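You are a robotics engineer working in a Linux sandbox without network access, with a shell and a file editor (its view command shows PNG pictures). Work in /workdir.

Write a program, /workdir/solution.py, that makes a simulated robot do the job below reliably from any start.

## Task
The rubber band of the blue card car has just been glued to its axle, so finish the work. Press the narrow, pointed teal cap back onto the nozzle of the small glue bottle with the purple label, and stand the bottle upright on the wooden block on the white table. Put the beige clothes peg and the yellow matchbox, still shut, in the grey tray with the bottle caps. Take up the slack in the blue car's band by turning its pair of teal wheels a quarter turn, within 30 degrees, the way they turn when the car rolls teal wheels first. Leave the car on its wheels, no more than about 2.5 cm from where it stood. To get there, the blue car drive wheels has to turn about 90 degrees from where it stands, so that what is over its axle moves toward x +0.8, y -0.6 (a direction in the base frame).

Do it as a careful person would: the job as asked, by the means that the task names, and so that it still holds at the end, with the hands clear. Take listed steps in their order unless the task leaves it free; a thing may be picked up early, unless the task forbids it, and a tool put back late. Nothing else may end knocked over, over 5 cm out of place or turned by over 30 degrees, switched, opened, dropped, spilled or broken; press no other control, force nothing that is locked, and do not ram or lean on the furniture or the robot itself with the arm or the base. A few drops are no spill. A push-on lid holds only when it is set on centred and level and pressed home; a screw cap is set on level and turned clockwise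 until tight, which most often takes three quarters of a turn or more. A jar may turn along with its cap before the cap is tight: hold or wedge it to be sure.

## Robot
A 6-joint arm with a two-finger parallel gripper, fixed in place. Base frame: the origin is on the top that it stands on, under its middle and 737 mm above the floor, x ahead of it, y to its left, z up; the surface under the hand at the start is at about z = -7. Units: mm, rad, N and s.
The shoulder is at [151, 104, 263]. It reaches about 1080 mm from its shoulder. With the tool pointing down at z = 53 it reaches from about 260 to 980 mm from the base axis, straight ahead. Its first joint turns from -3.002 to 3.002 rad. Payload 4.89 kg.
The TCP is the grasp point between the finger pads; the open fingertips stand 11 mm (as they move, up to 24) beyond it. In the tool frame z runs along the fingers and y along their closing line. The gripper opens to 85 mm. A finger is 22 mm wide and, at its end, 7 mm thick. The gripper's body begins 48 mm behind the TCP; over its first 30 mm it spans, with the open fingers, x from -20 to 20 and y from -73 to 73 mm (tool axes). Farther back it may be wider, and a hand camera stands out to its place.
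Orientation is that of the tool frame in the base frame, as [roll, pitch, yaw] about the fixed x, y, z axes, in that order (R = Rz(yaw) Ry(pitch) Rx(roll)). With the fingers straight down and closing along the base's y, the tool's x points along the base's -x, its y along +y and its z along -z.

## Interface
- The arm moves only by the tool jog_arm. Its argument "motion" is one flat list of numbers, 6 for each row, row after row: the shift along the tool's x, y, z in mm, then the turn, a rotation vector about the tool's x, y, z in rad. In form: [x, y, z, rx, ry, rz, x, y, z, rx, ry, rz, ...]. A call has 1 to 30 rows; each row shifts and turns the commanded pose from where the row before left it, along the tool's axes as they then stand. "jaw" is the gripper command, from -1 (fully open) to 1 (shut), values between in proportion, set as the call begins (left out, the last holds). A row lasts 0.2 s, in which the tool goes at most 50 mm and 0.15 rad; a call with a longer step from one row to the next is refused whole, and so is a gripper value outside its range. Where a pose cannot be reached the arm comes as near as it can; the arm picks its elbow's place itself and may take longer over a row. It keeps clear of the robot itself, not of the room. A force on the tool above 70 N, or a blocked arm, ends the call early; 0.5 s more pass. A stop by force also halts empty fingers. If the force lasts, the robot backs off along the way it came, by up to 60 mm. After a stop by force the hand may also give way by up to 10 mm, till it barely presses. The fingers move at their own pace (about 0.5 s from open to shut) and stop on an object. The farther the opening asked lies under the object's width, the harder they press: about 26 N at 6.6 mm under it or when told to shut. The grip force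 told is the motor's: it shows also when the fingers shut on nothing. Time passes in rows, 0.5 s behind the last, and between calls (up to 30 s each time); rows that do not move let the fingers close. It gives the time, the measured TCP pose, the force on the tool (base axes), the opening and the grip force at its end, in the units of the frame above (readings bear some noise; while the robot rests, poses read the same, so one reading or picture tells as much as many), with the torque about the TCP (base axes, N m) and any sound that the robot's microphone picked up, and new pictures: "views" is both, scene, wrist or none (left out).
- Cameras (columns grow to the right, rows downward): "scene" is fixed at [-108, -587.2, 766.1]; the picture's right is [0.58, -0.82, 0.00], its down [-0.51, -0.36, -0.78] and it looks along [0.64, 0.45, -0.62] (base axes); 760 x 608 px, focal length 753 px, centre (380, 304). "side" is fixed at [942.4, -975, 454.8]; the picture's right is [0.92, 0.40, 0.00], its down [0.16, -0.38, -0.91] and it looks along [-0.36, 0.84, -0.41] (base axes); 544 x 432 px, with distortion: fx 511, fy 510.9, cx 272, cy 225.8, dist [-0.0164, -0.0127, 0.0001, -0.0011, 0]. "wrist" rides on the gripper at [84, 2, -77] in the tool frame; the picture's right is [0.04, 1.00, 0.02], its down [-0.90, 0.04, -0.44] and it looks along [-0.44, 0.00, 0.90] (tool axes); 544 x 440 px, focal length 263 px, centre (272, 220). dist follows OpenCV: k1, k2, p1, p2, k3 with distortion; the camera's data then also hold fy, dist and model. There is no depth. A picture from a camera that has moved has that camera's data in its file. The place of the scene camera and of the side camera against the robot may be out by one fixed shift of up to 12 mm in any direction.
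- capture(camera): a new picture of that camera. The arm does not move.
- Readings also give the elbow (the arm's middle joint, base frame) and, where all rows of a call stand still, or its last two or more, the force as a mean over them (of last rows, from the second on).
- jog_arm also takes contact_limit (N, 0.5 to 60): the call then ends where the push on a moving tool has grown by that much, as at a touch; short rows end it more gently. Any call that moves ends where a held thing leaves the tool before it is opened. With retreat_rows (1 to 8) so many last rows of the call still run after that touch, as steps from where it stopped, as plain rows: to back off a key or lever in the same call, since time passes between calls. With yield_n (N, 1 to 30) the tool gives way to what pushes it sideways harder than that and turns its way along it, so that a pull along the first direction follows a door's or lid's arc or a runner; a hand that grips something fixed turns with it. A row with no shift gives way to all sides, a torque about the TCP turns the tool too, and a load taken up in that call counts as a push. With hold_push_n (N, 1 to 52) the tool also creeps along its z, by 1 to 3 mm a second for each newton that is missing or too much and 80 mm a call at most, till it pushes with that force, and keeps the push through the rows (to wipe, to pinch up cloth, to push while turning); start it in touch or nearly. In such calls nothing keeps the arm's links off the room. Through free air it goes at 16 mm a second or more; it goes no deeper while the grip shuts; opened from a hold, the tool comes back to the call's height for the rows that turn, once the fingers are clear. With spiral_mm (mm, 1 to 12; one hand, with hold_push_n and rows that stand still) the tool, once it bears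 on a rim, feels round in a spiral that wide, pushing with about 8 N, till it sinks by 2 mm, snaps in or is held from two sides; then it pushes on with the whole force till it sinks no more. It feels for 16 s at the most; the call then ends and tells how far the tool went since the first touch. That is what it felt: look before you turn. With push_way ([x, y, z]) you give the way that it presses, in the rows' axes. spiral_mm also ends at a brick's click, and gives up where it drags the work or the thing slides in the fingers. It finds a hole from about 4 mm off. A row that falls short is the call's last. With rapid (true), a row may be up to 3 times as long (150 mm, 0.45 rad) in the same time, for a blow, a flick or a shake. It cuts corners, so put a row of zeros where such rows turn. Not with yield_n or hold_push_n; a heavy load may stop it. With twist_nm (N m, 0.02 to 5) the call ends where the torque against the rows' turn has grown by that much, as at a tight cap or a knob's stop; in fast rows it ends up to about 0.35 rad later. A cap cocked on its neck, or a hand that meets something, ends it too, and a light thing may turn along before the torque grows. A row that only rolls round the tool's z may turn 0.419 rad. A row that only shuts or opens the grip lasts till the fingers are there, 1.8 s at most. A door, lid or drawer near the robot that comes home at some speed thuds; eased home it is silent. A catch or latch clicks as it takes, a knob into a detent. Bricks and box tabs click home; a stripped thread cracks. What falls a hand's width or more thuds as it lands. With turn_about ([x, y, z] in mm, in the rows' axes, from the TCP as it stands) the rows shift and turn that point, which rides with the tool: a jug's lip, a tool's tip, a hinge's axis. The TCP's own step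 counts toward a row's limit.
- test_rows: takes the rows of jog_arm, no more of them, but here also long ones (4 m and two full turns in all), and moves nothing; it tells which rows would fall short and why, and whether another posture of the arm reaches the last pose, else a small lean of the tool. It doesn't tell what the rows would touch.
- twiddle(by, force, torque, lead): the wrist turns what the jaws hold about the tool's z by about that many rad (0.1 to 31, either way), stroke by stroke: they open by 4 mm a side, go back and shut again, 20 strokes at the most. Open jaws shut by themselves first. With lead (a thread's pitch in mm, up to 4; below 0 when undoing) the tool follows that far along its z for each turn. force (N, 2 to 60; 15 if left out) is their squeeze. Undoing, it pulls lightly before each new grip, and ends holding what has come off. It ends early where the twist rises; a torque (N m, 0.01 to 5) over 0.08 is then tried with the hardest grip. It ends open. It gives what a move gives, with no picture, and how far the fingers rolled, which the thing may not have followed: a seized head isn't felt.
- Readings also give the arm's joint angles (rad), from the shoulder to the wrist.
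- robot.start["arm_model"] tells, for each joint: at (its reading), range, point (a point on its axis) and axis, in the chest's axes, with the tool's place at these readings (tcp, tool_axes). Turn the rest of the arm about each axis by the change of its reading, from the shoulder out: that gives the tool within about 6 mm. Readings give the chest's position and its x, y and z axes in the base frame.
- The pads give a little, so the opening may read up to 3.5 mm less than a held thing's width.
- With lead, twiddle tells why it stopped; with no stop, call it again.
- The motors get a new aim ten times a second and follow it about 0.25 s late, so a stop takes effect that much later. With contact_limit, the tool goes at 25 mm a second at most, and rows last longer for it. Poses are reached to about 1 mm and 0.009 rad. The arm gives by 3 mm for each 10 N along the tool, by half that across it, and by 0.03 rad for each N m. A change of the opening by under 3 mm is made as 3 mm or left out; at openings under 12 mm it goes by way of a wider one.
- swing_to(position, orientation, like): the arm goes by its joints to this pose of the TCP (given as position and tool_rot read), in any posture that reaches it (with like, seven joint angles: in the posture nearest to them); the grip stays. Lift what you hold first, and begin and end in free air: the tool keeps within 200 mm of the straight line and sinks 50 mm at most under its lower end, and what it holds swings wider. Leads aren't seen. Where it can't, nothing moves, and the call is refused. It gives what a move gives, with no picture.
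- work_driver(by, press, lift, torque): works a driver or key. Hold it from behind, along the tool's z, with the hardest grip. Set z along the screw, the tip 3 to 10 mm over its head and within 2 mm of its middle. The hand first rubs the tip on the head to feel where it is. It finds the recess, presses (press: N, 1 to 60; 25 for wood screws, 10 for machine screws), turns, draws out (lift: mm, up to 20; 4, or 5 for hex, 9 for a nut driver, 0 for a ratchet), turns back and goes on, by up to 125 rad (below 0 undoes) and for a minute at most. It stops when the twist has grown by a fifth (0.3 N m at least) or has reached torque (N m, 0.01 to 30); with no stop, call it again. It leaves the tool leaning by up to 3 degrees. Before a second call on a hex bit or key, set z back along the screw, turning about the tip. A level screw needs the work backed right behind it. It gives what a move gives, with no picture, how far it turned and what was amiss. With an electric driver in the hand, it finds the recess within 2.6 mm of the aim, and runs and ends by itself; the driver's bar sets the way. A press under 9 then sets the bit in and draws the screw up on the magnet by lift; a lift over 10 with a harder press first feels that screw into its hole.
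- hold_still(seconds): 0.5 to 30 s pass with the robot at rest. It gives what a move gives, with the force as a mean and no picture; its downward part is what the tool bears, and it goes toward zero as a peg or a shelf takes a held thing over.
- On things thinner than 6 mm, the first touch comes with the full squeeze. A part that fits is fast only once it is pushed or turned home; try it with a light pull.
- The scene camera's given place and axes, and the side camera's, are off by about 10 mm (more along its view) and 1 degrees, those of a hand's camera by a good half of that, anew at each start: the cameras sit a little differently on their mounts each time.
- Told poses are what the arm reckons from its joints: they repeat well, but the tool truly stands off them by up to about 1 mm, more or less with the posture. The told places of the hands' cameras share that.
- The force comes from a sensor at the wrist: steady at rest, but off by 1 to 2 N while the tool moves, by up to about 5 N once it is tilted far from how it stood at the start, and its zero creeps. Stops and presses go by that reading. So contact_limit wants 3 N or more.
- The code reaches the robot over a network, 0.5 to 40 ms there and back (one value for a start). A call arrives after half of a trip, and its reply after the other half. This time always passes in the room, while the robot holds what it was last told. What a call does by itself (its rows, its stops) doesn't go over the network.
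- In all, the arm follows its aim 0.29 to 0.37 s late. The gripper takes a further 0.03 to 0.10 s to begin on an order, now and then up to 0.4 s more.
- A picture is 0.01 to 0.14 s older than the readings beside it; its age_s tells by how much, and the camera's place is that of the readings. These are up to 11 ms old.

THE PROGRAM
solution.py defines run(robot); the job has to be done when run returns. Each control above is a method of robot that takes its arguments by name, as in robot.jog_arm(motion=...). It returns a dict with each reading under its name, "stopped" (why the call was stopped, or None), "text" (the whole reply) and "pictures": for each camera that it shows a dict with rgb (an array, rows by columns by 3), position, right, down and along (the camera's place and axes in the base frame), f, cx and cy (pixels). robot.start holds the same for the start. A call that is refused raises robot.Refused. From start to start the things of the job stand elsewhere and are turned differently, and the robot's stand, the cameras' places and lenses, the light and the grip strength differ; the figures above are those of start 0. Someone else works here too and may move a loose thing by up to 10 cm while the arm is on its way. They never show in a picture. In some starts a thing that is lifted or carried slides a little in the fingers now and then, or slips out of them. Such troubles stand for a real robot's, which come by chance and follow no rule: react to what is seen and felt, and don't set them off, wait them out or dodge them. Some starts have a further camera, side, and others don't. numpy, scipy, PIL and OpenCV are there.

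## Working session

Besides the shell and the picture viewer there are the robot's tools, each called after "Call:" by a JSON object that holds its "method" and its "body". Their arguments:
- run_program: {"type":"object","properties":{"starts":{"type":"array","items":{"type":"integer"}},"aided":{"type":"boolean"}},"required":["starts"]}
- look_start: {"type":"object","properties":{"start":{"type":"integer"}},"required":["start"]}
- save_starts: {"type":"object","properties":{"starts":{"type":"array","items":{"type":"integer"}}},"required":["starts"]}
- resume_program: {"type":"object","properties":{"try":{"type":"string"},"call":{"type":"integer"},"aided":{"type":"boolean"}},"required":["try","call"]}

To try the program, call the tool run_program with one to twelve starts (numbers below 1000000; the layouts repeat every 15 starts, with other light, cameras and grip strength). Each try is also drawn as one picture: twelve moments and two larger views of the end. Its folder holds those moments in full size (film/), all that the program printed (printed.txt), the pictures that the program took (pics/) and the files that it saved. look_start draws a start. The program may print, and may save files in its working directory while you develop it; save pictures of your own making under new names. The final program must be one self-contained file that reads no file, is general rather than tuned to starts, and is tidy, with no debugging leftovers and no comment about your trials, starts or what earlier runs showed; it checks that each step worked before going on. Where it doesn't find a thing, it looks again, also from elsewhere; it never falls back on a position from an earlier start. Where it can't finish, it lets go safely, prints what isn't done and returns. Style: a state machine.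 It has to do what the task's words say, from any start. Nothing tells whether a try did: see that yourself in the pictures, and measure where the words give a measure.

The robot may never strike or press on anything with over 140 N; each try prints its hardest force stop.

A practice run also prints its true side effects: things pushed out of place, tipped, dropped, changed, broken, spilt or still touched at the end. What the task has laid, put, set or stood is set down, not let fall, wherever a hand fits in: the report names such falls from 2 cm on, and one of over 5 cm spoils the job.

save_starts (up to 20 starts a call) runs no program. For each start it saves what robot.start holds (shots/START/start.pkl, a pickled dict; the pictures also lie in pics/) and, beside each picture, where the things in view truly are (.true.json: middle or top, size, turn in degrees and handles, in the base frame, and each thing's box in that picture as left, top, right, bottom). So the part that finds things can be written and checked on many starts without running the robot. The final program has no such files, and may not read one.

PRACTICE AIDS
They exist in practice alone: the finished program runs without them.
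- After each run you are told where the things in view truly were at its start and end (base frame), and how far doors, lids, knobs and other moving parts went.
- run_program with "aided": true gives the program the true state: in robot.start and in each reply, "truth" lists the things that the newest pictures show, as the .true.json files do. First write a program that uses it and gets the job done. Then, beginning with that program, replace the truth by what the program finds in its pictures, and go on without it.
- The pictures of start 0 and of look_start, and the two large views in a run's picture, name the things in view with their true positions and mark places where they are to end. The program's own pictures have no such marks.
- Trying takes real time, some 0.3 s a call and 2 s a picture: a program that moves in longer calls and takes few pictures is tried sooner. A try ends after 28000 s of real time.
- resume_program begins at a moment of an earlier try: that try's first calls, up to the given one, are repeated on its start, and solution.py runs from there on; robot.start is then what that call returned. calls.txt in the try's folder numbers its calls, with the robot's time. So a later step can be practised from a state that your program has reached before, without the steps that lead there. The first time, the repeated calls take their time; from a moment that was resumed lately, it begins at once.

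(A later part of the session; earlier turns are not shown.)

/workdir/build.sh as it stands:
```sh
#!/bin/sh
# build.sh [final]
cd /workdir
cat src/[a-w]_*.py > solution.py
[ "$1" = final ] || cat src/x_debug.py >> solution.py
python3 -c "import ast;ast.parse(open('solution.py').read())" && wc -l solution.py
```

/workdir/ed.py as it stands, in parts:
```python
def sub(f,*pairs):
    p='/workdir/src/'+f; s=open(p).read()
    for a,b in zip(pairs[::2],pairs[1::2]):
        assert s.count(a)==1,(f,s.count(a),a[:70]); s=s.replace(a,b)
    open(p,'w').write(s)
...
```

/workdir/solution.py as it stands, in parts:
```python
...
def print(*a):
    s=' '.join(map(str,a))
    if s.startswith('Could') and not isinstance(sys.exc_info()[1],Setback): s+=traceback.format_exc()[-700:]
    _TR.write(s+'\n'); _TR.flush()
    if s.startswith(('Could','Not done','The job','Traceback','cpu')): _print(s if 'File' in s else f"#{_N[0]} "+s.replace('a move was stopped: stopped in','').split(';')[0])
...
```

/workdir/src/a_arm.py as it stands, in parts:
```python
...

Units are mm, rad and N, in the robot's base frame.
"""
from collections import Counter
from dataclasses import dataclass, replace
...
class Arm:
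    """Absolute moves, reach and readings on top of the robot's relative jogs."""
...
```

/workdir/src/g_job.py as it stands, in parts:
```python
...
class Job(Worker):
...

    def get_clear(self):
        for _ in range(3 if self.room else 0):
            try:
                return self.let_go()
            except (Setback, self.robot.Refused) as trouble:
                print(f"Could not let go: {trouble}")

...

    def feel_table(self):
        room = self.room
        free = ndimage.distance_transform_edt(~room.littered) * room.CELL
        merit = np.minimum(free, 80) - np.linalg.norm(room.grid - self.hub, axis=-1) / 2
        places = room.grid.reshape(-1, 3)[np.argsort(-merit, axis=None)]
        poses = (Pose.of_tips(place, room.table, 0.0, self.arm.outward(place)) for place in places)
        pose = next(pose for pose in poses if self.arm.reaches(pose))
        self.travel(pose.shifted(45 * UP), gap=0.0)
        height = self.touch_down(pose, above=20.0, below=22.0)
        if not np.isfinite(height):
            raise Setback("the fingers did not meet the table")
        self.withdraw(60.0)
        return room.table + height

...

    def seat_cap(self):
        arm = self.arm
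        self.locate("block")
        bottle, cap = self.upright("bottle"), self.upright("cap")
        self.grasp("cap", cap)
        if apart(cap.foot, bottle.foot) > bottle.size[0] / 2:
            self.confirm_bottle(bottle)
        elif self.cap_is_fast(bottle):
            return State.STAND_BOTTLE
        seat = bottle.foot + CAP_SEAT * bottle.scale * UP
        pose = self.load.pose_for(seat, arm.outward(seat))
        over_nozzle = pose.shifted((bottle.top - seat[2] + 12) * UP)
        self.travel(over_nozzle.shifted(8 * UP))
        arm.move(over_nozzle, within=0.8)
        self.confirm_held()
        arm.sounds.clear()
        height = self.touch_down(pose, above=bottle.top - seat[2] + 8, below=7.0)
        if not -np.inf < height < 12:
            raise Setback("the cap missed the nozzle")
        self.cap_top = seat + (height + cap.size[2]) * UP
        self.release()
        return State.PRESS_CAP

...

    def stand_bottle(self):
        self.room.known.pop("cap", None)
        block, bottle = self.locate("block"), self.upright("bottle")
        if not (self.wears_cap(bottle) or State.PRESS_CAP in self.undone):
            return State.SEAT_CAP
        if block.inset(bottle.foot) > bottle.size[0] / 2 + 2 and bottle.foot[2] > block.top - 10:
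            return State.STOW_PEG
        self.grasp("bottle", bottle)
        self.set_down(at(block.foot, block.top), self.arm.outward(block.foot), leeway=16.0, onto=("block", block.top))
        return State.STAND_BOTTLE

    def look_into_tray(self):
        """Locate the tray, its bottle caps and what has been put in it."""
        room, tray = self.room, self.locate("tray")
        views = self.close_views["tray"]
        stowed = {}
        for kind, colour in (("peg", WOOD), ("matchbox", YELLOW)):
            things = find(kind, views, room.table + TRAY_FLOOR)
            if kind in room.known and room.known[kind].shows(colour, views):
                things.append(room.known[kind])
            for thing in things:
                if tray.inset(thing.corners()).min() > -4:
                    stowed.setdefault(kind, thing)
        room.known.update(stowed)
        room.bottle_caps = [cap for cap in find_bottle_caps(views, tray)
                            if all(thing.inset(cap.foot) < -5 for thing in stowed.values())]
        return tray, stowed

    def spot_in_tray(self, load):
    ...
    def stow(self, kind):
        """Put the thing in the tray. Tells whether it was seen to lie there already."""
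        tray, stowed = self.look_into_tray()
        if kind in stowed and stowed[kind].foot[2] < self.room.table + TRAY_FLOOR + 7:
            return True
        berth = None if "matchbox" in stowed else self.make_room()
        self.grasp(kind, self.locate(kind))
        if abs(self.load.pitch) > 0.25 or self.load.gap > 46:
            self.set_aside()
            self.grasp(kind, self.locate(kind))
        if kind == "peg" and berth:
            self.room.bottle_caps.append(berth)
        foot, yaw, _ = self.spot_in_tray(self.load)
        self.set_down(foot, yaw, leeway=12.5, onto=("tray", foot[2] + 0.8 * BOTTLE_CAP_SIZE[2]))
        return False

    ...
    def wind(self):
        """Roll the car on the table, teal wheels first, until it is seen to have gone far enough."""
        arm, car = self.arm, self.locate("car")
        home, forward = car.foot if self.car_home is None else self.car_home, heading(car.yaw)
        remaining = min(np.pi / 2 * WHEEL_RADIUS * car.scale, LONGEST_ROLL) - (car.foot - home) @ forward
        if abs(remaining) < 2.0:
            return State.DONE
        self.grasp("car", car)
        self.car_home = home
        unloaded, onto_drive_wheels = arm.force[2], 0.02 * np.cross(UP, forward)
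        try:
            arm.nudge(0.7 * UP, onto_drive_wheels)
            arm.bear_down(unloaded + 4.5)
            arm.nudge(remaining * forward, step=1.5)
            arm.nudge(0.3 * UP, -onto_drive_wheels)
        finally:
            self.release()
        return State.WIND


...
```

```bash
cd /workdir && ./build.sh final && awk 'length>120{print FILENAME": "FNR}' solution.py; python3 -m pyflakes solution.py 2>&1 | head; python3 - <<'E'
import ast,re,collections
s=open('/workdir/solution.py').read(); t=ast.parse(s)
words=collections.Counter(re.findall(r'\w+',s))
names=set()
for n in ast.walk(t):
    if isinstance(n,(ast.FunctionDef,ast.ClassDef)): names.add(n.name)
    if isinstance(n,ast.Name) and isinstance(n.ctx,ast.Store): names.add(n.id)
    if isinstance(n,ast.Attribute) and isinstance(n.ctx,ast.Store): names.add(n.attr)
    if isinstance(n,ast.alias): names.add(n.asname or n.name)
print('once:',[n for n in names if words[n]==1])
for f in ast.walk(t):
    if isinstance(f,ast.FunctionDef):
        st={n.id for n in ast.walk(f) if isinstance(n,ast.Name) and isinstance(n.ctx,ast.Store)}
        ld={n.id for n in ast.walk(f) if isinstance(n,ast.Name) and isinstance(n.ctx,ast.Load)}
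        if st-ld-{'_'}: print(f.name,st-ld-{'_'})
E
grep -nE '#|open\(|pickle|truth|print\(' solution.py
```

```text
1700 solution.py
python3.13: No module named pyflakes
once: []
update {'layer'}
stow {'tray'}
27:# ---------------------------------------------------------------- geometry
96:# ---------------------------------------------------------------- the arm
237:# ---------------------------------------------------------------- pictures
436:# ---------------------------------------------------------------- outlines
548:# ---------------------------------------------------------------- the things
550:# Usual sizes; each fit finds the actual one.
865:# ---------------------------------------------------------------- the room
984:# ---------------------------------------------------------------- skills
992:# Costs of a grasp from which it is worth looking round first, or shifting the thing.
996:# Close looks: turn to either side of the arm, slant from the vertical, distance.
998:# The first pictures: turn from the arm's plane, camera height, pitch, distance back from the middle.
1074:    # Getting about
1124:    # Looking
1231:    # Handling
1392:# ---------------------------------------------------------------- the job
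1438:                print(f"Could not {state.value}: {trouble}")
1442:        print("Not done: " + ", ".join(state.value for state in self.undone) if self.undone else "The job is done.")
1449:                print(f"Could not let go: {trouble}")
```

Call:
{"method": "run_program", "body": {"starts": [405,408,413,419,421,437]}}

```text
start 405: the program ran to its end; ended at 488 s after 234 calls; force stops 0; side effects: none; picture: runs/030_start405/film.png
truly, at the start (base frame, mm): instant glue bottle middle [530.0, -457.0, 26.0], turned 66.0 degrees; wooden block top top [600.0, -426.0, 15.0], turned -34.0 degrees; beige clothes peg middle [948.0, -374.0, -2.0], turned -146.0 degrees; cap tray middle [427.0, 400.0, 3.0], turned 137.0 degrees; matchbox middle [696.0, -196.0, 1.0], turned -161.0 degrees; blue car drive wheels middle [524.0, -103.0, 7.0], turned to -0.0 degrees (shut 0.0, open 360.0); instant glue cap middle [386.0, -262.0, 7.0], turned -79.0 degrees; matchstick middle [553.0, -302.0, -6.0], turned -59.0 degrees; rubber band middle [511.0, -88.0, 10.0]; rubber band car middle [492.0, -79.0, 10.0], turned -40.0 degrees; blue car front wheels middle [460.0, -56.0, 8.0], turned to -0.0 degrees (shut 0.0, open 360.0); wooden block middle [600.0, -426.0, 4.0], turned -40.0 degrees; matchstick middle [663.0, -267.0, -6.0], turned -66.0 degrees; matchbox tray middle [696.0, -196.0, -2.0], slid to 0.0 (shut 0.0, open 42.0)
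truly, at the end (base frame, mm): instant glue bottle middle [600.0, -425.0, 47.0], turned 126.0 degrees; wooden block top top [600.0, -426.0, 15.0], turned -34.0 degrees; beige clothes peg middle [406.0, 421.0, 2.0], turned -141.0 degrees; cap tray middle [427.0, 400.0, 3.0], turned 137.0 degrees; matchbox middle [448.0, 374.0, 4.0], turned -95.0 degrees; blue car drive wheels middle [541.0, -116.0, 7.0], turned to 87.1 degrees (shut 0.0, open 360.0); rubber band car middle [508.0, -92.0, 10.0], turned -40.0 degrees; rubber band middle [527.0, -101.0, 10.0]; blue car front wheels middle [477.0, -69.0, 8.0], turned to -0.6 degrees (shut 0.0, open 360.0); matchstick middle [553.0, -302.0, -6.0], turned -59.0 degrees; pierced orange bottle cap middle [467.0, 122.0, -1.0], turned -87.0 degrees; matchstick middle [663.0, -267.0, -6.0], turned -66.0 degrees; rubber band middle [752.0, -91.0, -6.0]; wheel and axle middle [390.0, 127.0, 25.0], turned -40.0 degrees; matchstick middle [695.0, -274.0, -6.0], turned -25.0 degrees; pierced green bottle cap middle [519.0, 167.0, -1.0], turned -56.0 degrees
truly, parts that move: blue car drive wheels turns from 0 (shut) to 360 (open) degrees: -0 at the start, -4.3 to 87.4 on the way, 87.1 at the end; blue car front wheels turns from 0 (shut) to 360 (open) degrees: -0 at the start, -0.6 to 1.1 on the way, -0.6 at the end; matchbox tray slides from 0 (shut) to 42 (open) mm: 0 at the start, 0 to 0 on the way, 0 at the end; jaw of the beige clothes peg turns from 0 (shut) to 20 (open) degrees: -0 at the start, -0 to -0 on the way, -0 at the end; glue gun switch slides from 0 (shut) to 12 (open) mm: 0 at the start, 0 to 0 on the way, 0 at the end; jaw of the red clothes peg turns from 0 (shut) to 20 (open) degrees: -0 at the start, -0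 to -0 on the way, -0 at the end; glue gun trigger slides from 0 (shut) to 11 (open) mm: -0 at the start, -0 to -0 on the way, -0 at the end; yellow car front wheels turns from 0 (shut) to 360 (open) degrees: -0 at the start, -0 to -0 on the way, -0 at the end
The job is done.

start 408: the program ran to its end; ended at 537 s after 254 calls; force stops 0; side effects: none; picture: runs/030_start408/film.png
truly, at the start (base frame, mm): instant glue bottle middle [591.0, -150.0, 33.0], turned 2.0 degrees; wooden block top top [961.0, -50.0, 21.0], turned 0.0 degrees; beige clothes peg middle [1012.0, 411.0, 2.0], turned -53.0 degrees; cap tray middle [277.0, 581.0, 8.0], turned -16.0 degrees; matchbox middle [820.0, 264.0, 5.0], turned 58.0 degrees; blue car drive wheels middle [692.0, 201.0, 13.0], turned to -0.0 degrees (shut 0.0, open 360.0); blue car front wheels middle [604.0, 205.0, 13.0], turned to -0.0 degrees (shut 0.0, open 360.0); rubber band car middle [648.0, 203.0, 15.0], turned -6.0 degrees; pierced orange bottle cap middle [508.0, 380.0, 3.0], turned -5.0 degrees; wheel and axle middle [426.0, 330.0, 32.0], turned -6.0 degrees; wheel and axle middle [423.0, 405.0, 32.0], turned 24.0 degrees; card offcut middle [392.0, 222.0, -2.0], turned 126.0 degrees; pierced green bottle cap middle [500.0, 455.0, 3.0], turned 86.0 degrees; reed sleeve middle [343.0, 331.0, 0.0], turned 10.0 degrees; reed sleeve middle [347.0, 361.0, 0.0], turned 89.0 degrees; card offcut middle [336.0, 226.0, -2.0], turned 69.0 degrees
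truly, at the end (base frame, mm): instant glue bottle middle [961.0, -51.0, 57.0], turned 16.0 degrees; wooden block top top [961.0, -50.0, 21.0], turned 0.0 degrees; beige clothes peg middle [239.0, 598.0, 7.0], turned -25.0 degrees; cap tray middle [278.0, 581.0, 8.0], turned -16.0 degrees; matchbox middle [313.0, 573.0, 9.0], turned 171.0 degrees; blue car drive wheels middle [713.0, 198.0, 13.0], turned to 79.7 degrees (shut 0.0, open 360.0); rubber band car middle [669.0, 200.0, 15.0], turned -6.0 degrees; rubber band middle [692.0, 204.0, 15.0]; blue car front wheels middle [625.0, 203.0, 13.0], turned to 0.1 degrees (shut 0.0, open 360.0); matchstick middle [846.0, 130.0, -2.0], turned 66.0 degrees; matchstick end middle [855.0, 150.0, -2.0], turned 66.0 degrees; pierced orange bottle cap middle [508.0, 380.0, 3.0], turned -5.0 degrees; rubber band middle [895.0, 353.0, -2.0]; matchstick middle [946.0, 206.0, -2.0], turned -67.0 degrees; matchstick middle [925.0, 89.0, -2.0], turned -21.0 degrees; wheel and axle middle [426.0, 330.0, 32.0], turned -6.0 degrees
truly, parts that move: blue car drive wheels turns from 0 (shut) to 360 (open) degrees: -0 at the start, -4.3 to 79.8 on the way, 79.7 at the end; blue car front wheels turns from 0 (shut) to 360 (open) degrees: -0 at the start, -0 to 0.2 on the way, 0.1 at the end; matchbox tray slides from 0 (shut) to 47 (open) mm: 0 at the start, 0 to 0 on the way, 0 at the end; yellow car front wheels turns from 0 (shut) to 360 (open) degrees: -0 at the start, -0 to -0 on the way, -0 at the end; jaw of the beige clothes peg turns from 0 (shut) to 20 (open) degrees: -0 at the start, -0 to -0 on the way, -0 at the end; yellow car drive wheels turns from 0 (shut) to 360 (open) degrees: -0 at the start, -0 to -0 on the way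, -0 at the end; glue gun switch slides from 0 (shut) to 14 (open) mm: 0 at the start, 0 to 0 on the way, 0 at the end; glue gun trigger slides from 0 (shut) to 12 (open) mm: -0 at the start, -0 to -0 on the way, -0 at the end
The job is done.

start 413: the program ran to its end; ended at 446 s after 212 calls; force stops 0; side effects: none; picture: runs/030_start413/film.png
truly, at the start (base frame, mm): instant glue bottle middle [683.0, -105.0, 34.0], turned 8.0 degrees; wooden block top top [901.0, 56.0, 22.0], turned 4.0 degrees; beige clothes peg middle [755.0, 283.0, 5.0], turned 114.0 degrees; cap tray middle [272.0, 630.0, 10.0], turned -4.0 degrees; matchbox middle [900.0, 195.0, 7.0], turned -135.0 degrees; blue car drive wheels middle [626.0, 279.0, 14.0], turned to 0.0 degrees (shut 0.0, open 360.0); wheel and axle middle [362.0, 386.0, 33.0], turned -2.0 degrees; card offcut middle [317.0, 214.0, 0.0], turned 54.0 degrees; blue car front wheels middle [541.0, 277.0, 15.0], turned to 0.0 degrees (shut 0.0, open 360.0); card offcut middle [260.0, 330.0, 0.0], turned 63.0 degrees; rubber band car middle [583.0, 278.0, 17.0], turned -2.0 degrees; reed sleeve middle [282.0, 381.0, 2.0], turned 103.0 degrees; pierced orange bottle cap middle [445.0, 439.0, 5.0], turned -5.0 degrees; reed sleeve middle [283.0, 411.0, 2.0], turned -87.0 degrees; card offcut middle [227.0, 303.0, 0.0], turned 20.0 degrees; wheel and axle middle [354.0, 458.0, 33.0], turned 28.0 degrees
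truly, at the end (base frame, mm): instant glue bottle middle [901.0, 56.0, 57.0], turned 18.0 degrees; wooden block top top [901.0, 56.0, 22.0], turned 4.0 degrees; beige clothes peg middle [240.0, 639.0, 9.0], turned -102.0 degrees; cap tray middle [272.0, 630.0, 10.0], turned -4.0 degrees; matchbox middle [304.0, 623.0, 11.0], turned -33.0 degrees; blue car drive wheels middle [647.0, 279.0, 14.0], turned to 82.1 degrees (shut 0.0, open 360.0); rubber band car middle [604.0, 277.0, 17.0], turned -2.0 degrees; rubber band middle [626.0, 282.0, 17.0]; blue car front wheels middle [562.0, 277.0, 15.0], turned to -1.0 degrees (shut 0.0, open 360.0); pierced orange bottle cap middle [445.0, 439.0, 5.0], turned -5.0 degrees; matchstick middle [810.0, 196.0, 1.0], turned -13.0 degrees; matchstick middle [825.0, 227.0, 1.0], turned -47.0 degrees; matchstick middle [837.0, 233.0, 1.0], turned -14.0 degrees; matchstick end middle [839.0, 211.0, 1.0], turned -47.0 degrees; rubber band middle [811.0, 439.0, 0.0]; wheel and axle middle [362.0, 386.0, 33.0], turned -2.0 degrees
truly, parts that move: blue car drive wheels turns from 0 (shut) to 360 (open) degrees: 0 at the start, -3 to 82.7 on the way, 82.1 at the end; blue car front wheels turns from 0 (shut) to 360 (open) degrees: 0 at the start, -1 to 0.2 on the way, -1 at the end; jaw of the beige clothes peg turns from 0 (shut) to 20 (open) degrees: -0 at the start, -0 to 0.2 on the way, -0 at the end; matchbox tray slides from 0 (shut) to 45 (open) mm: 0 at the start, 0 to 0 on the way, 0 at the end
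The job is done.

start 419: the program ran to its end; ended at 497 s after 230 calls; force stops 0; side effects: none; picture: runs/030_start419/film.png
truly, at the start (base frame, mm): instant glue bottle middle [510.0, 117.0, 29.0], turned -137.0 degrees; wooden block top top [919.0, 103.0, 16.0], turned 12.0 degrees; beige clothes peg middle [728.0, 374.0, -3.0], turned -118.0 degrees; cap tray middle [28.0, 575.0, 3.0], turned -86.0 degrees; matchbox middle [1021.0, 224.0, 0.0], turned 53.0 degrees; blue car drive wheels middle [606.0, 297.0, 8.0], turned to -0.0 degrees (shut 0.0, open 360.0); instant glue cap middle [636.0, 78.0, 8.0], turned -36.0 degrees
truly, at the end (base frame, mm): instant glue bottle middle [919.0, 103.0, 52.0], turned -135.0 degrees; wooden block top top [919.0, 103.0, 16.0], turned 12.0 degrees; beige clothes peg middle [43.0, 531.0, 2.0], turned -176.0 degrees; cap tray middle [28.0, 575.0, 3.0], turned -86.0 degrees; matchbox middle [29.0, 610.0, 5.0], turned 110.0 degrees; blue car drive wheels middle [627.0, 299.0, 8.0], turned to 79.4 degrees (shut 0.0, open 360.0); rubber band car middle [583.0, 292.0, 10.0], turned 5.0 degrees; rubber band middle [605.0, 300.0, 11.0]; blue car front wheels middle [539.0, 286.0, 9.0], turned to -1.8 degrees (shut 0.0, open 360.0); matchstick middle [793.0, 324.0, -6.0], turned 34.0 degrees; matchstick middle [783.0, 201.0, -6.0], turned 17.0 degrees; matchstick end middle [804.0, 207.0, -6.0], turned 17.0 degrees; pierced orange bottle cap middle [385.0, 448.0, -1.0], turned -28.0 degrees; rubber band middle [776.0, 485.0, -7.0]; wheel and axle middle [320.0, 371.0, 28.0], turned 6.0 degrees; pierced green bottle cap middle [376.0, 511.0, -1.0], turned 94.0 degrees
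truly, parts that move: blue car drive wheels turns from 0 (shut) to 360 (open) degrees: -0 at the start, -1 to 80.6 on the way, 79.4 at the end; blue car front wheels turns from 0 (shut) to 360 (open) degrees: -0 at the start, -1.8 to 0.2 on the way, -1.8 at the end; jaw of the beige clothes peg turns from 0 (shut) to 20 (open) degrees: -0 at the start, -0 to 0.9 on the way, -0 at the end; matchbox tray slides from 0 (shut) to 47 (open) mm: 0 at the start, 0 to 0 on the way, 0 at the end; yellow car front wheels turns from 0 (shut) to 360 (open) degrees: -0 at the start, -0 to -0 on the way, -0 at the end; glue gun trigger slides from 0 (shut) to 12 (open) mm: -0 at the start, -0 to -0 on the way, -0 at the end; glue gun switch slides from 0 (shut) to 14 (open) mm: 0 at the start, 0 to 0 on the way, 0 at the end
The job is done.

start 421: the program ran to its end; ended at 482 s after 240 calls; force stops 0; side effects: none; picture: runs/030_start421/film.png
truly, at the start (base frame, mm): instant glue bottle middle [329.0, -340.0, 29.0], turned -114.0 degrees; wooden block top top [505.0, -427.0, 18.0], turned -37.0 degrees; beige clothes peg middle [533.0, -129.0, 2.0], turned -169.0 degrees; cap tray middle [323.0, 388.0, 7.0], turned 117.0 degrees; matchbox middle [711.0, -437.0, 4.0], turned 16.0 degrees; blue car drive wheels middle [449.0, -111.0, 11.0], turned to 0.0 degrees (shut 0.0, open 360.0); rubber band car middle [419.0, -87.0, 13.0], turned -43.0 degrees; blue car front wheels middle [390.0, -62.0, 11.0], turned to 0.0 degrees (shut 0.0, open 360.0); pierced orange bottle cap middle [403.0, 112.0, 3.0], turned -45.0 degrees; jaw of the beige clothes peg middle [529.0, -121.0, 2.0], turned to -0.0 degrees (shut 0.0, open 20.0); pierced green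 bottle cap middle [451.0, 168.0, 3.0], turned -13.0 degrees; wheel and axle middle [331.0, 117.0, 28.0], turned -43.0 degrees; wheel and axle middle [368.0, 172.0, 28.0], turned -13.0 degrees; rubber band middle [670.0, -111.0, -2.0]; reed sleeve middle [292.0, 181.0, 0.0], turned 42.0 degrees; reed sleeve middle [274.0, 161.0, 0.0], turned -120.0 degrees
truly, at the end (base frame, mm): instant glue bottle middle [505.0, -427.0, 49.0], turned -95.0 degrees; wooden block top top [506.0, -427.0, 18.0], turned -37.0 degrees; beige clothes peg middle [309.0, 423.0, 5.0], turned -159.0 degrees; cap tray middle [323.0, 389.0, 7.0], turned 117.0 degrees; matchbox middle [333.0, 360.0, 8.0], turned 19.0 degrees; blue car drive wheels middle [465.0, -126.0, 11.0], turned to 93.8 degrees (shut 0.0, open 360.0); rubber band car middle [435.0, -101.0, 13.0], turned -43.0 degrees; rubber band middle [453.0, -111.0, 13.0]; blue car front wheels middle [406.0, -77.0, 11.0], turned to -1.3 degrees (shut 0.0, open 360.0); matchstick middle [540.0, -223.0, -2.0], turned -43.0 degrees; matchstick middle [468.0, -297.0, -2.0], turned -67.0 degrees; pierced orange bottle cap middle [403.0, 112.0, 3.0], turned -45.0 degrees; rubber band middle [670.0, -111.0, -2.0]; wheel and axle middle [331.0, 117.0, 28.0], turned -43.0 degrees; matchstick middle [589.0, -310.0, -2.0], turned -99.0 degrees; pierced green bottle cap middle [451.0, 168.0, 3.0], turned -13.0 degrees
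truly, parts that move: blue car drive wheels turns from 0 (shut) to 360 (open) degrees: 0 at the start, -1.4 to 94.1 on the way, 93.8 at the end; blue car front wheels turns from 0 (shut) to 360 (open) degrees: 0 at the start, -1.3 to 0 on the way, -1.3 at the end; jaw of the beige clothes peg turns from 0 (shut) to 20 (open) degrees: -0 at the start, -0 to -0 on the way, -0 at the end; matchbox tray slides from 0 (shut) to 41 (open) mm: 0 at the start, 0 to 0 on the way, 0 at the end; yellow car front wheels turns from 0 (shut) to 360 (open) degrees: -0 at the start, -0 to -0 on the way, -0 at the end; glue gun switch slides from 0 (shut) to 12 (open) mm: 0 at the start, 0 to 0 on the way, 0 at the end; jaw of the red clothes peg turns from 0 (shut) to 20 (open) degrees: -0 at the start, -0 to -0 on the way, -0 at the end
Could not put the peg in the tray: a move was stopped: stopped in row 10: the held thing left the tool; the commanded pose is now the measured one
The job is done.

start 437: the program ran to its end; ended at 444 s after 218 calls; force stops 0; side effects: none; picture: runs/030_start437/film.png
truly, at the start (base frame, mm): instant glue bottle middle [330.0, -398.0, 26.0], turned 92.0 degrees; wooden block top top [631.0, -528.0, 14.0], turned -36.0 degrees; beige clothes peg middle [620.0, -383.0, -2.0], turned 19.0 degrees; cap tray middle [487.0, 292.0, 3.0], turned -37.0 degrees; matchbox middle [655.0, -252.0, 1.0], turned 122.0 degrees; blue car drive wheels middle [572.0, -209.0, 7.0], turned to -0.0 degrees (shut 0.0, open 360.0); wheel and axle middle [490.0, 77.0, 25.0], turned -12.0 degrees; pierced green bottle cap middle [566.0, 70.0, -1.0], turned 15.0 degrees; wheel and axle middle [452.0, 22.0, 25.0], turned -42.0 degrees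; pierced orange bottle cap middle [546.0, 17.0, -1.0], turned -89.0 degrees; reed sleeve middle [413.0, 86.0, -4.0], turned -102.0 degrees; short card strip middle [462.0, 167.0, -6.0], turned -1.0 degrees; reed sleeve middle [394.0, 66.0, -4.0], turned -115.0 degrees; short card strip middle [410.0, 150.0, -6.0], turned -77.0 degrees; bottle cap middle [514.0, 236.0, 3.0], turned 123.0 degrees; long card strip middle [412.0, 204.0, -6.0], turned -14.0 degrees
truly, at the end (base frame, mm): instant glue bottle middle [630.0, -528.0, 46.0], turned 114.0 degrees; wooden block top top [631.0, -528.0, 14.0], turned -36.0 degrees; beige clothes peg middle [461.0, 321.0, 2.0], turned -51.0 degrees; cap tray middle [488.0, 292.0, 3.0], turned -37.0 degrees; matchbox middle [512.0, 272.0, 5.0], turned -134.0 degrees; blue car drive wheels middle [588.0, -224.0, 7.0], turned to 91.3 degrees (shut 0.0, open 360.0); rubber band car middle [558.0, -199.0, 9.0], turned -42.0 degrees; rubber band middle [576.0, -209.0, 10.0]; blue car front wheels middle [528.0, -175.0, 8.0], turned to 60.5 degrees (shut 0.0, open 360.0); pierced orange bottle cap middle [546.0, 17.0, -1.0], turned -89.0 degrees; rubber band middle [795.0, -208.0, -6.0]; matchstick middle [664.0, -423.0, -5.0], turned 0.0 degrees; wheel and axle middle [452.0, 22.0, 25.0], turned -42.0 degrees; matchstick end middle [683.0, -423.0, -5.0], turned 0.0 degrees; matchstick middle [768.0, -359.0, -5.0], turned -62.0 degrees; matchstick middle [660.0, -443.0, -5.0], turned -27.0 degrees
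truly, parts that move: blue car drive wheels turns from 0 (shut) to 360 (open) degrees: -0 at the start, -2.2 to 92 on the way, 91.3 at the end; blue car front wheels turns from 0 (shut) to 360 (open) degrees: -0 at the start, -0 to 61.4 on the way, 60.5 at the end; matchbox tray slides from 0 (shut) to 41 (open) mm: 0 at the start, 0 to 0 on the way, 0 at the end; jaw of the beige clothes peg turns from 0 (shut) to 20 (open) degrees: -0 at the start, -0 to -0 on the way, -0 at the end
The job is done.
```

```bash
cd /workdir && python3 - <<'E'
from ed import *
sub('a_arm.py','''
Units are mm, rad and N, in the robot's base frame.
''','''
Job, at the end of the file, is the state machine. It builds on Worker (finding, taking and setting down),
Room (what is in the way), the finders (shapes fitted to coloured patches in several views) and Arm.
Units are mm, rad and N, in the robot's base frame.
''')
sub('g_job.py','''        return tray, stowed
''','''        return stowed
''','''        tray, stowed = self.look_into_tray()
''','''        stowed = self.look_into_tray()
''','''"""Locate the tray, its bottle caps and what has been put in it."""''','''"""Locate the tray and its bottle caps. Gives what has been put in it."""''',
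'''    def get_clear(self):
''','''    def get_clear(self):
        """Leave the hand empty and well above the table."""
''',
'''    def feel_table(self):
''','''    def feel_table(self):
        """The table's height, by touch at a bare place."""
''',
'''    def seat_cap(self):
''','''    def seat_cap(self):
        """Lower the cap over the nozzle until it bears on the bottle, and let go."""
''',
'''    def stand_bottle(self):
''','''    def stand_bottle(self):
        """Set the capped bottle on the block, until it is seen to stand there."""
''',
'''"""Roll the car on the table, teal wheels first, until it is seen to have gone far enough."""''',
'''"""Turn the teal wheels by rolling them on the table, until the car is seen to have gone far enough."""''')
E
./build.sh final; awk 'length>120{print FILENAME": "FNR}' solution.py; grep -n "look_into_tray" solution.py; cp solution.py final_v1.py
```

```text
1706 solution.py
1589:    def look_into_tray(self):
1645:            self.look_into_tray()
1665:        stowed = self.look_into_tray()
```

Call:
{"method": "run_program", "body": {"starts": [1504,2705,3906,5107,6309,7510]}}

```text
start 1504: the program ran to its end; ended at 578 s after 272 calls; force stops 0; side effects: none; picture: runs/031_start1504/film.png
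truly, at the start (base frame, mm): instant glue bottle middle [694.0, 131.0, 27.0], turned -143.0 degrees; wooden block top top [891.0, 183.0, 15.0], turned 12.0 degrees; beige clothes peg middle [877.0, 504.0, -4.0], turned 99.0 degrees; cap tray middle [182.0, 666.0, 2.0], turned -171.0 degrees; matchbox middle [675.0, 346.0, -1.0], turned 1.0 degrees; blue car drive wheels middle [575.0, 376.0, 6.0], turned to 0.0 degrees (shut 0.0, open 360.0); instant glue cap middle [600.0, 151.0, 7.0], turned -52.0 degrees
truly, at the end (base frame, mm): instant glue bottle middle [890.0, 183.0, 51.0], turned -140.0 degrees; wooden block top top [891.0, 183.0, 15.0], turned 12.0 degrees; beige clothes peg middle [235.0, 665.0, 0.0], turned -179.0 degrees; cap tray middle [182.0, 666.0, 2.0], turned -171.0 degrees; matchbox middle [149.0, 660.0, 3.0], turned 92.0 degrees; blue car drive wheels middle [596.0, 378.0, 6.0], turned to 78.8 degrees (shut 0.0, open 360.0); rubber band car middle [552.0, 371.0, 9.0], turned 6.0 degrees; rubber band middle [574.0, 379.0, 9.0]; blue car front wheels middle [508.0, 364.0, 7.0], turned to 73.1 degrees (shut 0.0, open 360.0); matchstick middle [761.0, 348.0, -8.0], turned -1.0 degrees; pierced orange bottle cap middle [358.0, 510.0, -3.0], turned -43.0 degrees; matchstick middle [772.0, 270.0, -8.0], turned 25.0 degrees; rubber band middle [744.0, 566.0, -8.0]; matchstick middle [820.0, 327.0, -8.0], turned -18.0 degrees; wheel and axle middle [287.0, 449.0, 26.0], turned 6.0 degrees; pierced green bottle cap middle [347.0, 586.0, -3.0], turned 82.0 degrees
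truly, parts that move: blue car drive wheels turns from 0 (shut) to 360 (open) degrees: 0 at the start, -1.6 to 79.3 on the way, 78.8 at the end; blue car front wheels turns from 0 (shut) to 360 (open) degrees: 0 at the start, -0.3 to 73.5 on the way, 73.1 at the end; matchbox tray slides from 0 (shut) to 47 (open) mm: 0 at the start, 0 to 0 on the way, 0 at the end; jaw of the beige clothes peg turns from 0 (shut) to 20 (open) degrees: -0 at the start, -0 to -0 on the way, -0 at the end; yellow car front wheels turns from 0 (shut) to 360 (open) degrees: -0 at the start, -0 to -0 on the way, -0 at the end; yellow car drive wheels turns from 0 (shut) to 360 (open) degrees: -0 at the start, -0 to -0 on the way, -0 at the end; glue gun switch slides from 0 (shut) to 14 (open) mm: 0 at the start, 0 to 0 on the way, 0 at the end; glue gun trigger slides from 0 (shut) to 12 (open) mm: -0 at the start, -0 to -0 on the way, -0 at the end
Could not put the peg in the tray: the peg has moved
Could not put the peg in the tray: a move was stopped: stopped in row 8: the held thing left the tool; the commanded pose is now the measured one
The job is done.

start 2705: the program ran to its end; ended at 443 s after 227 calls; force stops 0; side effects: none; picture: runs/031_start2705/film.png
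truly, at the start (base frame, mm): instant glue bottle middle [661.0, -112.0, 31.0], turned 93.0 degrees; wooden block top top [801.0, -35.0, 20.0], turned 1.0 degrees; beige clothes peg middle [751.0, 49.0, 5.0], turned -174.0 degrees; cap tray middle [194.0, 519.0, 9.0], turned -14.0 degrees; matchbox middle [964.0, 144.0, 7.0], turned -43.0 degrees; blue car drive wheels middle [565.0, 179.0, 13.0], turned to 0.0 degrees (shut 0.0, open 360.0); rubber band car middle [526.0, 180.0, 15.0], turned -5.0 degrees; blue car front wheels middle [488.0, 181.0, 14.0], turned to 0.0 degrees (shut 0.0, open 360.0); pierced orange bottle cap middle [408.0, 332.0, 5.0], turned 42.0 degrees; pierced green bottle cap middle [386.0, 390.0, 5.0], turned 21.0 degrees; wheel and axle middle [332.0, 286.0, 30.0], turned -5.0 degrees; rubber band middle [738.0, 313.0, 0.0]; wheel and axle middle [329.0, 352.0, 30.0], turned 25.0 degrees; matchstick middle [718.0, 145.0, 1.0], turned 49.0 degrees; matchstick middle [762.0, 193.0, 1.0], turned -44.0 degrees; rubber band middle [797.0, 299.0, 0.0]
truly, at the end (base frame, mm): instant glue bottle middle [801.0, -35.0, 52.0], turned 110.0 degrees; wooden block top top [801.0, -35.0, 20.0], turned 1.0 degrees; beige clothes peg middle [166.0, 527.0, 19.0], turned -105.0 degrees; cap tray middle [194.0, 519.0, 9.0], turned -14.0 degrees; matchbox middle [225.0, 509.0, 10.0], turned 123.0 degrees; blue car drive wheels middle [585.0, 176.0, 13.0], turned to 91.1 degrees (shut 0.0, open 360.0); rubber band car middle [547.0, 177.0, 15.0], turned -5.0 degrees; rubber band middle [567.0, 181.0, 16.0]; blue car front wheels middle [509.0, 178.0, 14.0], turned to -2.2 degrees (shut 0.0, open 360.0); matchstick middle [718.0, 145.0, 1.0], turned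 49.0 degrees; matchstick middle [731.0, 136.0, 1.0], turned -6.0 degrees; pierced orange bottle cap middle [408.0, 332.0, 5.0], turned 42.0 degrees; matchstick middle [762.0, 193.0, 1.0], turned -44.0 degrees; rubber band middle [738.0, 313.0, 0.0]; wheel and axle middle [332.0, 286.0, 30.0], turned -5.0 degrees; pierced green bottle cap middle [386.0, 390.0, 5.0], turned 21.0 degrees
truly, parts that move: blue car drive wheels turns from 0 (shut) to 360 (open) degrees: 0 at the start, -1.1 to 94.4 on the way, 91.1 at the end; blue car front wheels turns from 0 (shut) to 360 (open) degrees: 0 at the start, -2.2 to 0.1 on the way, -2.2 at the end; jaw of the beige clothes peg turns from 0 (shut) to 20 (open) degrees: -0 at the start, -0 to -0 on the way, -0 at the end; glue gun switch slides from 0 (shut) to 12 (open) mm: 0 at the start, 0 to 0 on the way, 0 at the end; yellow car front wheels turns from 0 (shut) to 360 (open) degrees: -0 at the start, -0 to -0 on the way, -0 at the end; matchbox tray slides from 0 (shut) to 41 (open) mm: 0 at the start, 0 to 0 on the way, 0 at the end; glue gun trigger slides from 0 (shut) to 10 (open) mm: -0 at the start, -0 to -0 on the way, -0 at the end; jaw of the red clothes peg turns from 0 (shut) to 20 (open) degrees: -0 at the start, -0 to -0 on the way, -0 at the end
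The job is done.

start 3906: the program ran to its end; ended at 490 s after 246 calls; force stops 0; side effects: none; picture: runs/031_start3906/film.png
truly, at the start (base frame, mm): instant glue bottle middle [466.0, -95.0, 28.0], turned -95.0 degrees; wooden block top top [805.0, -6.0, 16.0], turned 2.0 degrees; beige clothes peg middle [856.0, 406.0, -2.0], turned 60.0 degrees; cap tray middle [79.0, 580.0, 3.0], turned 172.0 degrees; matchbox middle [988.0, 147.0, 1.0], turned -138.0 degrees; blue car drive wheels middle [538.0, 231.0, 8.0], turned to 0.0 degrees (shut 0.0, open 360.0); instant glue cap middle [518.0, 23.0, 8.0], turned -52.0 degrees
truly, at the end (base frame, mm): instant glue bottle middle [805.0, -6.0, 51.0], turned -69.0 degrees; wooden block top top [805.0, -6.0, 16.0], turned 2.0 degrees; beige clothes peg middle [119.0, 567.0, 2.0], turned 166.0 degrees; cap tray middle [79.0, 580.0, 3.0], turned 172.0 degrees; matchbox middle [46.0, 583.0, 5.0], turned 0.0 degrees; blue car drive wheels middle [559.0, 231.0, 8.0], turned to 83.4 degrees (shut 0.0, open 360.0); rubber band car middle [516.0, 231.0, 10.0], turned -4.0 degrees; rubber band middle [538.0, 235.0, 11.0]; blue car front wheels middle [473.0, 232.0, 9.0], turned to -0.1 degrees (shut 0.0, open 360.0); matchstick middle [708.0, 227.0, -6.0], turned 35.0 degrees; matchstick middle [690.0, 136.0, -6.0], turned -10.0 degrees; pierced orange bottle cap middle [348.0, 407.0, -1.0], turned -28.0 degrees; matchstick end middle [711.0, 132.0, -6.0], turned -10.0 degrees; wheel and axle middle [276.0, 349.0, 27.0], turned -4.0 degrees; rubber band middle [731.0, 383.0, -6.0]; matchstick middle [763.0, 176.0, -6.0], turned -85.0 degrees
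truly, parts that move: blue car drive wheels turns from 0 (shut) to 360 (open) degrees: 0 at the start, -2.2 to 84.2 on the way, 83.4 at the end; blue car front wheels turns from 0 (shut) to 360 (open) degrees: 0 at the start, -0.1 to 1 on the way, -0.1 at the end; jaw of the beige clothes peg turns from 0 (shut) to 20 (open) degrees: -0 at the start, -0 to -0 on the way, -0 at the end; matchbox tray slides from 0 (shut) to 46 (open) mm: 0 at the start, 0 to 0 on the way, 0 at the end; glue gun switch slides from 0 (shut) to 13 (open) mm: 0 at the start, 0 to 0 on the way, 0 at the end; glue gun trigger slides from 0 (shut) to 11 (open) mm: -0 at the start, -0 to -0 on the way, -0 at the end; yellow car drive wheels turns from 0 (shut) to 360 (open) degrees: -0 at the start, -0 to -0 on the way, -0 at the end; yellow car front wheels turns from 0 (shut) to 360 (open) degrees: -0 at the start, -0 to -0 on the way, -0 at the end
Could not stand the bottle on the block: a move was stopped: stopped in row 11: the held thing left the tool; the commanded pose is now the measured one
The job is done.

start 5107: the program ran to its end; ended at 533 s after 249 calls; force stops 0; side effects: none; picture: runs/031_start5107/film.png
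truly, at the start (base frame, mm): instant glue bottle middle [526.0, 106.0, 35.0], turned -11.0 degrees; wooden block top top [890.0, 42.0, 23.0], turned 5.0 degrees; beige clothes peg middle [923.0, 136.0, 5.0], turned -117.0 degrees; cap tray middle [238.0, 614.0, 10.0], turned 158.0 degrees; matchbox middle [851.0, 293.0, 7.0], turned 89.0 degrees; blue car drive wheels middle [609.0, 267.0, 15.0], turned to -0.0 degrees (shut 0.0, open 360.0); instant glue cap middle [592.0, 55.0, 15.0], turned -38.0 degrees
truly, at the end (base frame, mm): instant glue bottle middle [890.0, 42.0, 58.0], turned -17.0 degrees; wooden block top top [891.0, 42.0, 23.0], turned 5.0 degrees; beige clothes peg middle [200.0, 634.0, 9.0], turned -30.0 degrees; cap tray middle [238.0, 614.0, 10.0], turned 158.0 degrees; matchbox middle [267.0, 598.0, 12.0], turned 105.0 degrees; blue car drive wheels middle [631.0, 267.0, 15.0], turned to 82.2 degrees (shut 0.0, open 360.0); rubber band car middle [587.0, 266.0, 17.0], turned -1.0 degrees; rubber band middle [610.0, 271.0, 17.0]; blue car front wheels middle [544.0, 265.0, 16.0], turned to 76.0 degrees (shut 0.0, open 360.0); matchstick middle [781.0, 229.0, 1.0], turned 1.0 degrees; matchstick middle [793.0, 199.0, 1.0], turned -68.0 degrees; matchstick end middle [803.0, 230.0, 1.0], turned 1.0 degrees; pierced orange bottle cap middle [407.0, 430.0, 6.0], turned -7.0 degrees; matchstick end middle [801.0, 180.0, 1.0], turned -68.0 degrees; wheel and axle middle [340.0, 373.0, 34.0], turned -1.0 degrees; rubber band middle [796.0, 430.0, 0.0]
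truly, parts that move: blue car drive wheels turns from 0 (shut) to 360 (open) degrees: -0 at the start, -1.1 to 83.1 on the way, 82.2 at the end; blue car front wheels turns from 0 (shut) to 360 (open) degrees: -0 at the start, -0.1 to 77 on the way, 76 at the end; matchbox tray slides from 0 (shut) to 46 (open) mm: 0 at the start, 0 to 0 on the way, 0 at the end; jaw of the beige clothes peg turns from 0 (shut) to 20 (open) degrees: -0 at the start, -0 to -0 on the way, -0 at the end; glue gun trigger slides from 0 (shut) to 11 (open) mm: -0 at the start, -0 to -0 on the way, -0 at the end
Could not put the peg in the tray: the peg has moved
The job is done.

start 6309: the program ran to its end; ended at 545 s after 267 calls; force stops 0; side effects: none; picture: runs/031_start6309/film.png
truly, at the start (base frame, mm): instant glue bottle middle [418.0, -420.0, 32.0], turned 46.0 degrees; wooden block top top [523.0, -370.0, 21.0], turned -32.0 degrees; beige clothes peg middle [628.0, -260.0, 5.0], turned -108.0 degrees; cap tray middle [282.0, 407.0, 9.0], turned 145.0 degrees; matchbox middle [491.0, -140.0, 7.0], turned -103.0 degrees; blue car drive wheels middle [441.0, -52.0, 14.0], turned to -0.0 degrees (shut 0.0, open 360.0); instant glue cap middle [309.0, -214.0, 14.0], turned -37.0 degrees; wooden block middle [523.0, -370.0, 10.0], turned -38.0 degrees
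truly, at the end (base frame, mm): instant glue bottle middle [523.0, -369.0, 53.0], turned 53.0 degrees; wooden block top top [523.0, -370.0, 21.0], turned -32.0 degrees; beige clothes peg middle [255.0, 418.0, 9.0], turned 130.0 degrees; cap tray middle [282.0, 407.0, 9.0], turned 145.0 degrees; matchbox middle [308.0, 382.0, 11.0], turned -35.0 degrees; blue car drive wheels middle [458.0, -66.0, 14.0], turned to 90.9 degrees (shut 0.0, open 360.0); rubber band car middle [426.0, -43.0, 16.0], turned -39.0 degrees; rubber band middle [445.0, -52.0, 16.0]; blue car front wheels middle [395.0, -20.0, 14.0], turned to 81.5 degrees (shut 0.0, open 360.0); matchstick middle [502.0, -195.0, 1.0], turned -8.0 degrees; pierced orange bottle cap middle [396.0, 171.0, 5.0], turned -76.0 degrees; rubber band middle [666.0, -35.0, 1.0]; matchstick middle [583.0, -217.0, 1.0], turned -47.0 degrees; matchstick middle [540.0, -256.0, 1.0], turned -74.0 degrees; wheel and axle middle [303.0, 172.0, 31.0], turned -38.0 degrees; pierced green bottle cap middle [425.0, 231.0, 5.0], turned -50.0 degrees
truly, parts that move: blue car drive wheels turns from 0 (shut) to 360 (open) degrees: -0 at the start, -1.7 to 91.2 on the way, 90.9 at the end; matchbox tray slides from 0 (shut) to 42 (open) mm: 0 at the start, 0 to 0 on the way, 0 at the end; blue car front wheels turns from 0 (shut) to 360 (open) degrees: -0 at the start, -0.4 to 81.8 on the way, 81.5 at the end; jaw of the beige clothes peg turns from 0 (shut) to 20 (open) degrees: -0 at the start, -0 to -0 on the way, -0 at the end; yellow car front wheels turns from 0 (shut) to 360 (open) degrees: -0 at the start, -0 to -0 on the way, -0 at the end; glue gun trigger slides from 0 (shut) to 10 (open) mm: -0 at the start, -0 to -0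 on the way, -0 at the end
Could not put the peg in the tray: a move was stopped: stopped in row 8: the held thing left the tool; the commanded pose is now the measured one
Could not put the peg in the tray: a move was stopped: stopped in row 18: the held thing left the tool; the commanded pose is now the measured one
The job is done.

start 7510: the program ran to its end; ended at 480 s after 234 calls; force stops 0; side effects: none; picture: runs/031_start7510/film.png
truly, at the start (base frame, mm): instant glue bottle middle [682.0, -74.0, 23.0], turned 37.0 degrees; wooden block top top [860.0, 80.0, 11.0], turned 7.0 degrees; beige clothes peg middle [862.0, 203.0, -5.0], turned 81.0 degrees; cap tray middle [254.0, 563.0, 0.0], turned 5.0 degrees; matchbox middle [969.0, 157.0, -3.0], turned 161.0 degrees; blue car drive wheels middle [592.0, 277.0, 4.0], turned to 0.0 degrees (shut 0.0, open 360.0); blue car front wheels middle [513.0, 271.0, 5.0], turned to -0.0 degrees (shut 0.0, open 360.0); instant glue cap middle [583.0, 74.0, 4.0], turned -38.0 degrees; rubber band car middle [553.0, 274.0, 6.0], turned 1.0 degrees; rubber band middle [573.0, 279.0, 7.0]; card offcut middle [312.0, 194.0, -9.0], turned 57.0 degrees; card offcut middle [294.0, 273.0, -9.0], turned 5.0 degrees; wheel and axle middle [341.0, 364.0, 22.0], turned 1.0 degrees; pierced orange bottle cap middle [408.0, 410.0, -4.0], turned -23.0 degrees; matchstick middle [744.0, 138.0, -9.0], turned -46.0 degrees; reed sleeve middle [267.0, 356.0, -7.0], turned 102.0 degrees
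truly, at the end (base frame, mm): instant glue bottle middle [860.0, 79.0, 44.0], turned 48.0 degrees; wooden block top top [860.0, 80.0, 11.0], turned 7.0 degrees; beige clothes peg middle [282.0, 561.0, -1.0], turned 88.0 degrees; cap tray middle [254.0, 563.0, 0.0], turned 5.0 degrees; matchbox middle [224.0, 565.0, 1.0], turned -167.0 degrees; blue car drive wheels middle [613.0, 277.0, 4.0], turned to 87.0 degrees (shut 0.0, open 360.0); rubber band car middle [573.0, 274.0, 6.0], turned 1.0 degrees; rubber band middle [594.0, 280.0, 7.0]; blue car front wheels middle [534.0, 271.0, 5.0], turned to -0.2 degrees (shut 0.0, open 360.0); matchstick middle [744.0, 289.0, -9.0], turned 6.0 degrees; matchstick middle [786.0, 280.0, -9.0], turned 73.0 degrees; pierced orange bottle cap middle [408.0, 410.0, -4.0], turned -23.0 degrees; matchstick middle [744.0, 138.0, -9.0], turned -46.0 degrees; rubber band middle [758.0, 434.0, -9.0]; wheel and axle middle [341.0, 364.0, 22.0], turned 1.0 degrees; pierced green bottle cap middle [414.0, 472.0, -4.0], turned 92.0 degrees
truly, parts that move: blue car drive wheels turns from 0 (shut) to 360 (open) degrees: 0 at the start, -1.2 to 87.8 on the way, 87 at the end; blue car front wheels turns from 0 (shut) to 360 (open) degrees: -0 at the start, -0.2 to 0.6 on the way, -0.2 at the end; jaw of the beige clothes peg turns from 0 (shut) to 20 (open) degrees: -0 at the start, -0 to -0 on the way, -0 at the end; matchbox tray slides from 0 (shut) to 42 (open) mm: 0 at the start, 0 to 0 on the way, 0 at the end; glue gun switch slides from 0 (shut) to 12 (open) mm: 0 at the start, 0 to 0 on the way, 0 at the end; jaw of the red clothes peg turns from 0 (shut) to 20 (open) degrees: -0 at the start, -0 to -0 on the way, -0 at the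 end
The job is done.
```

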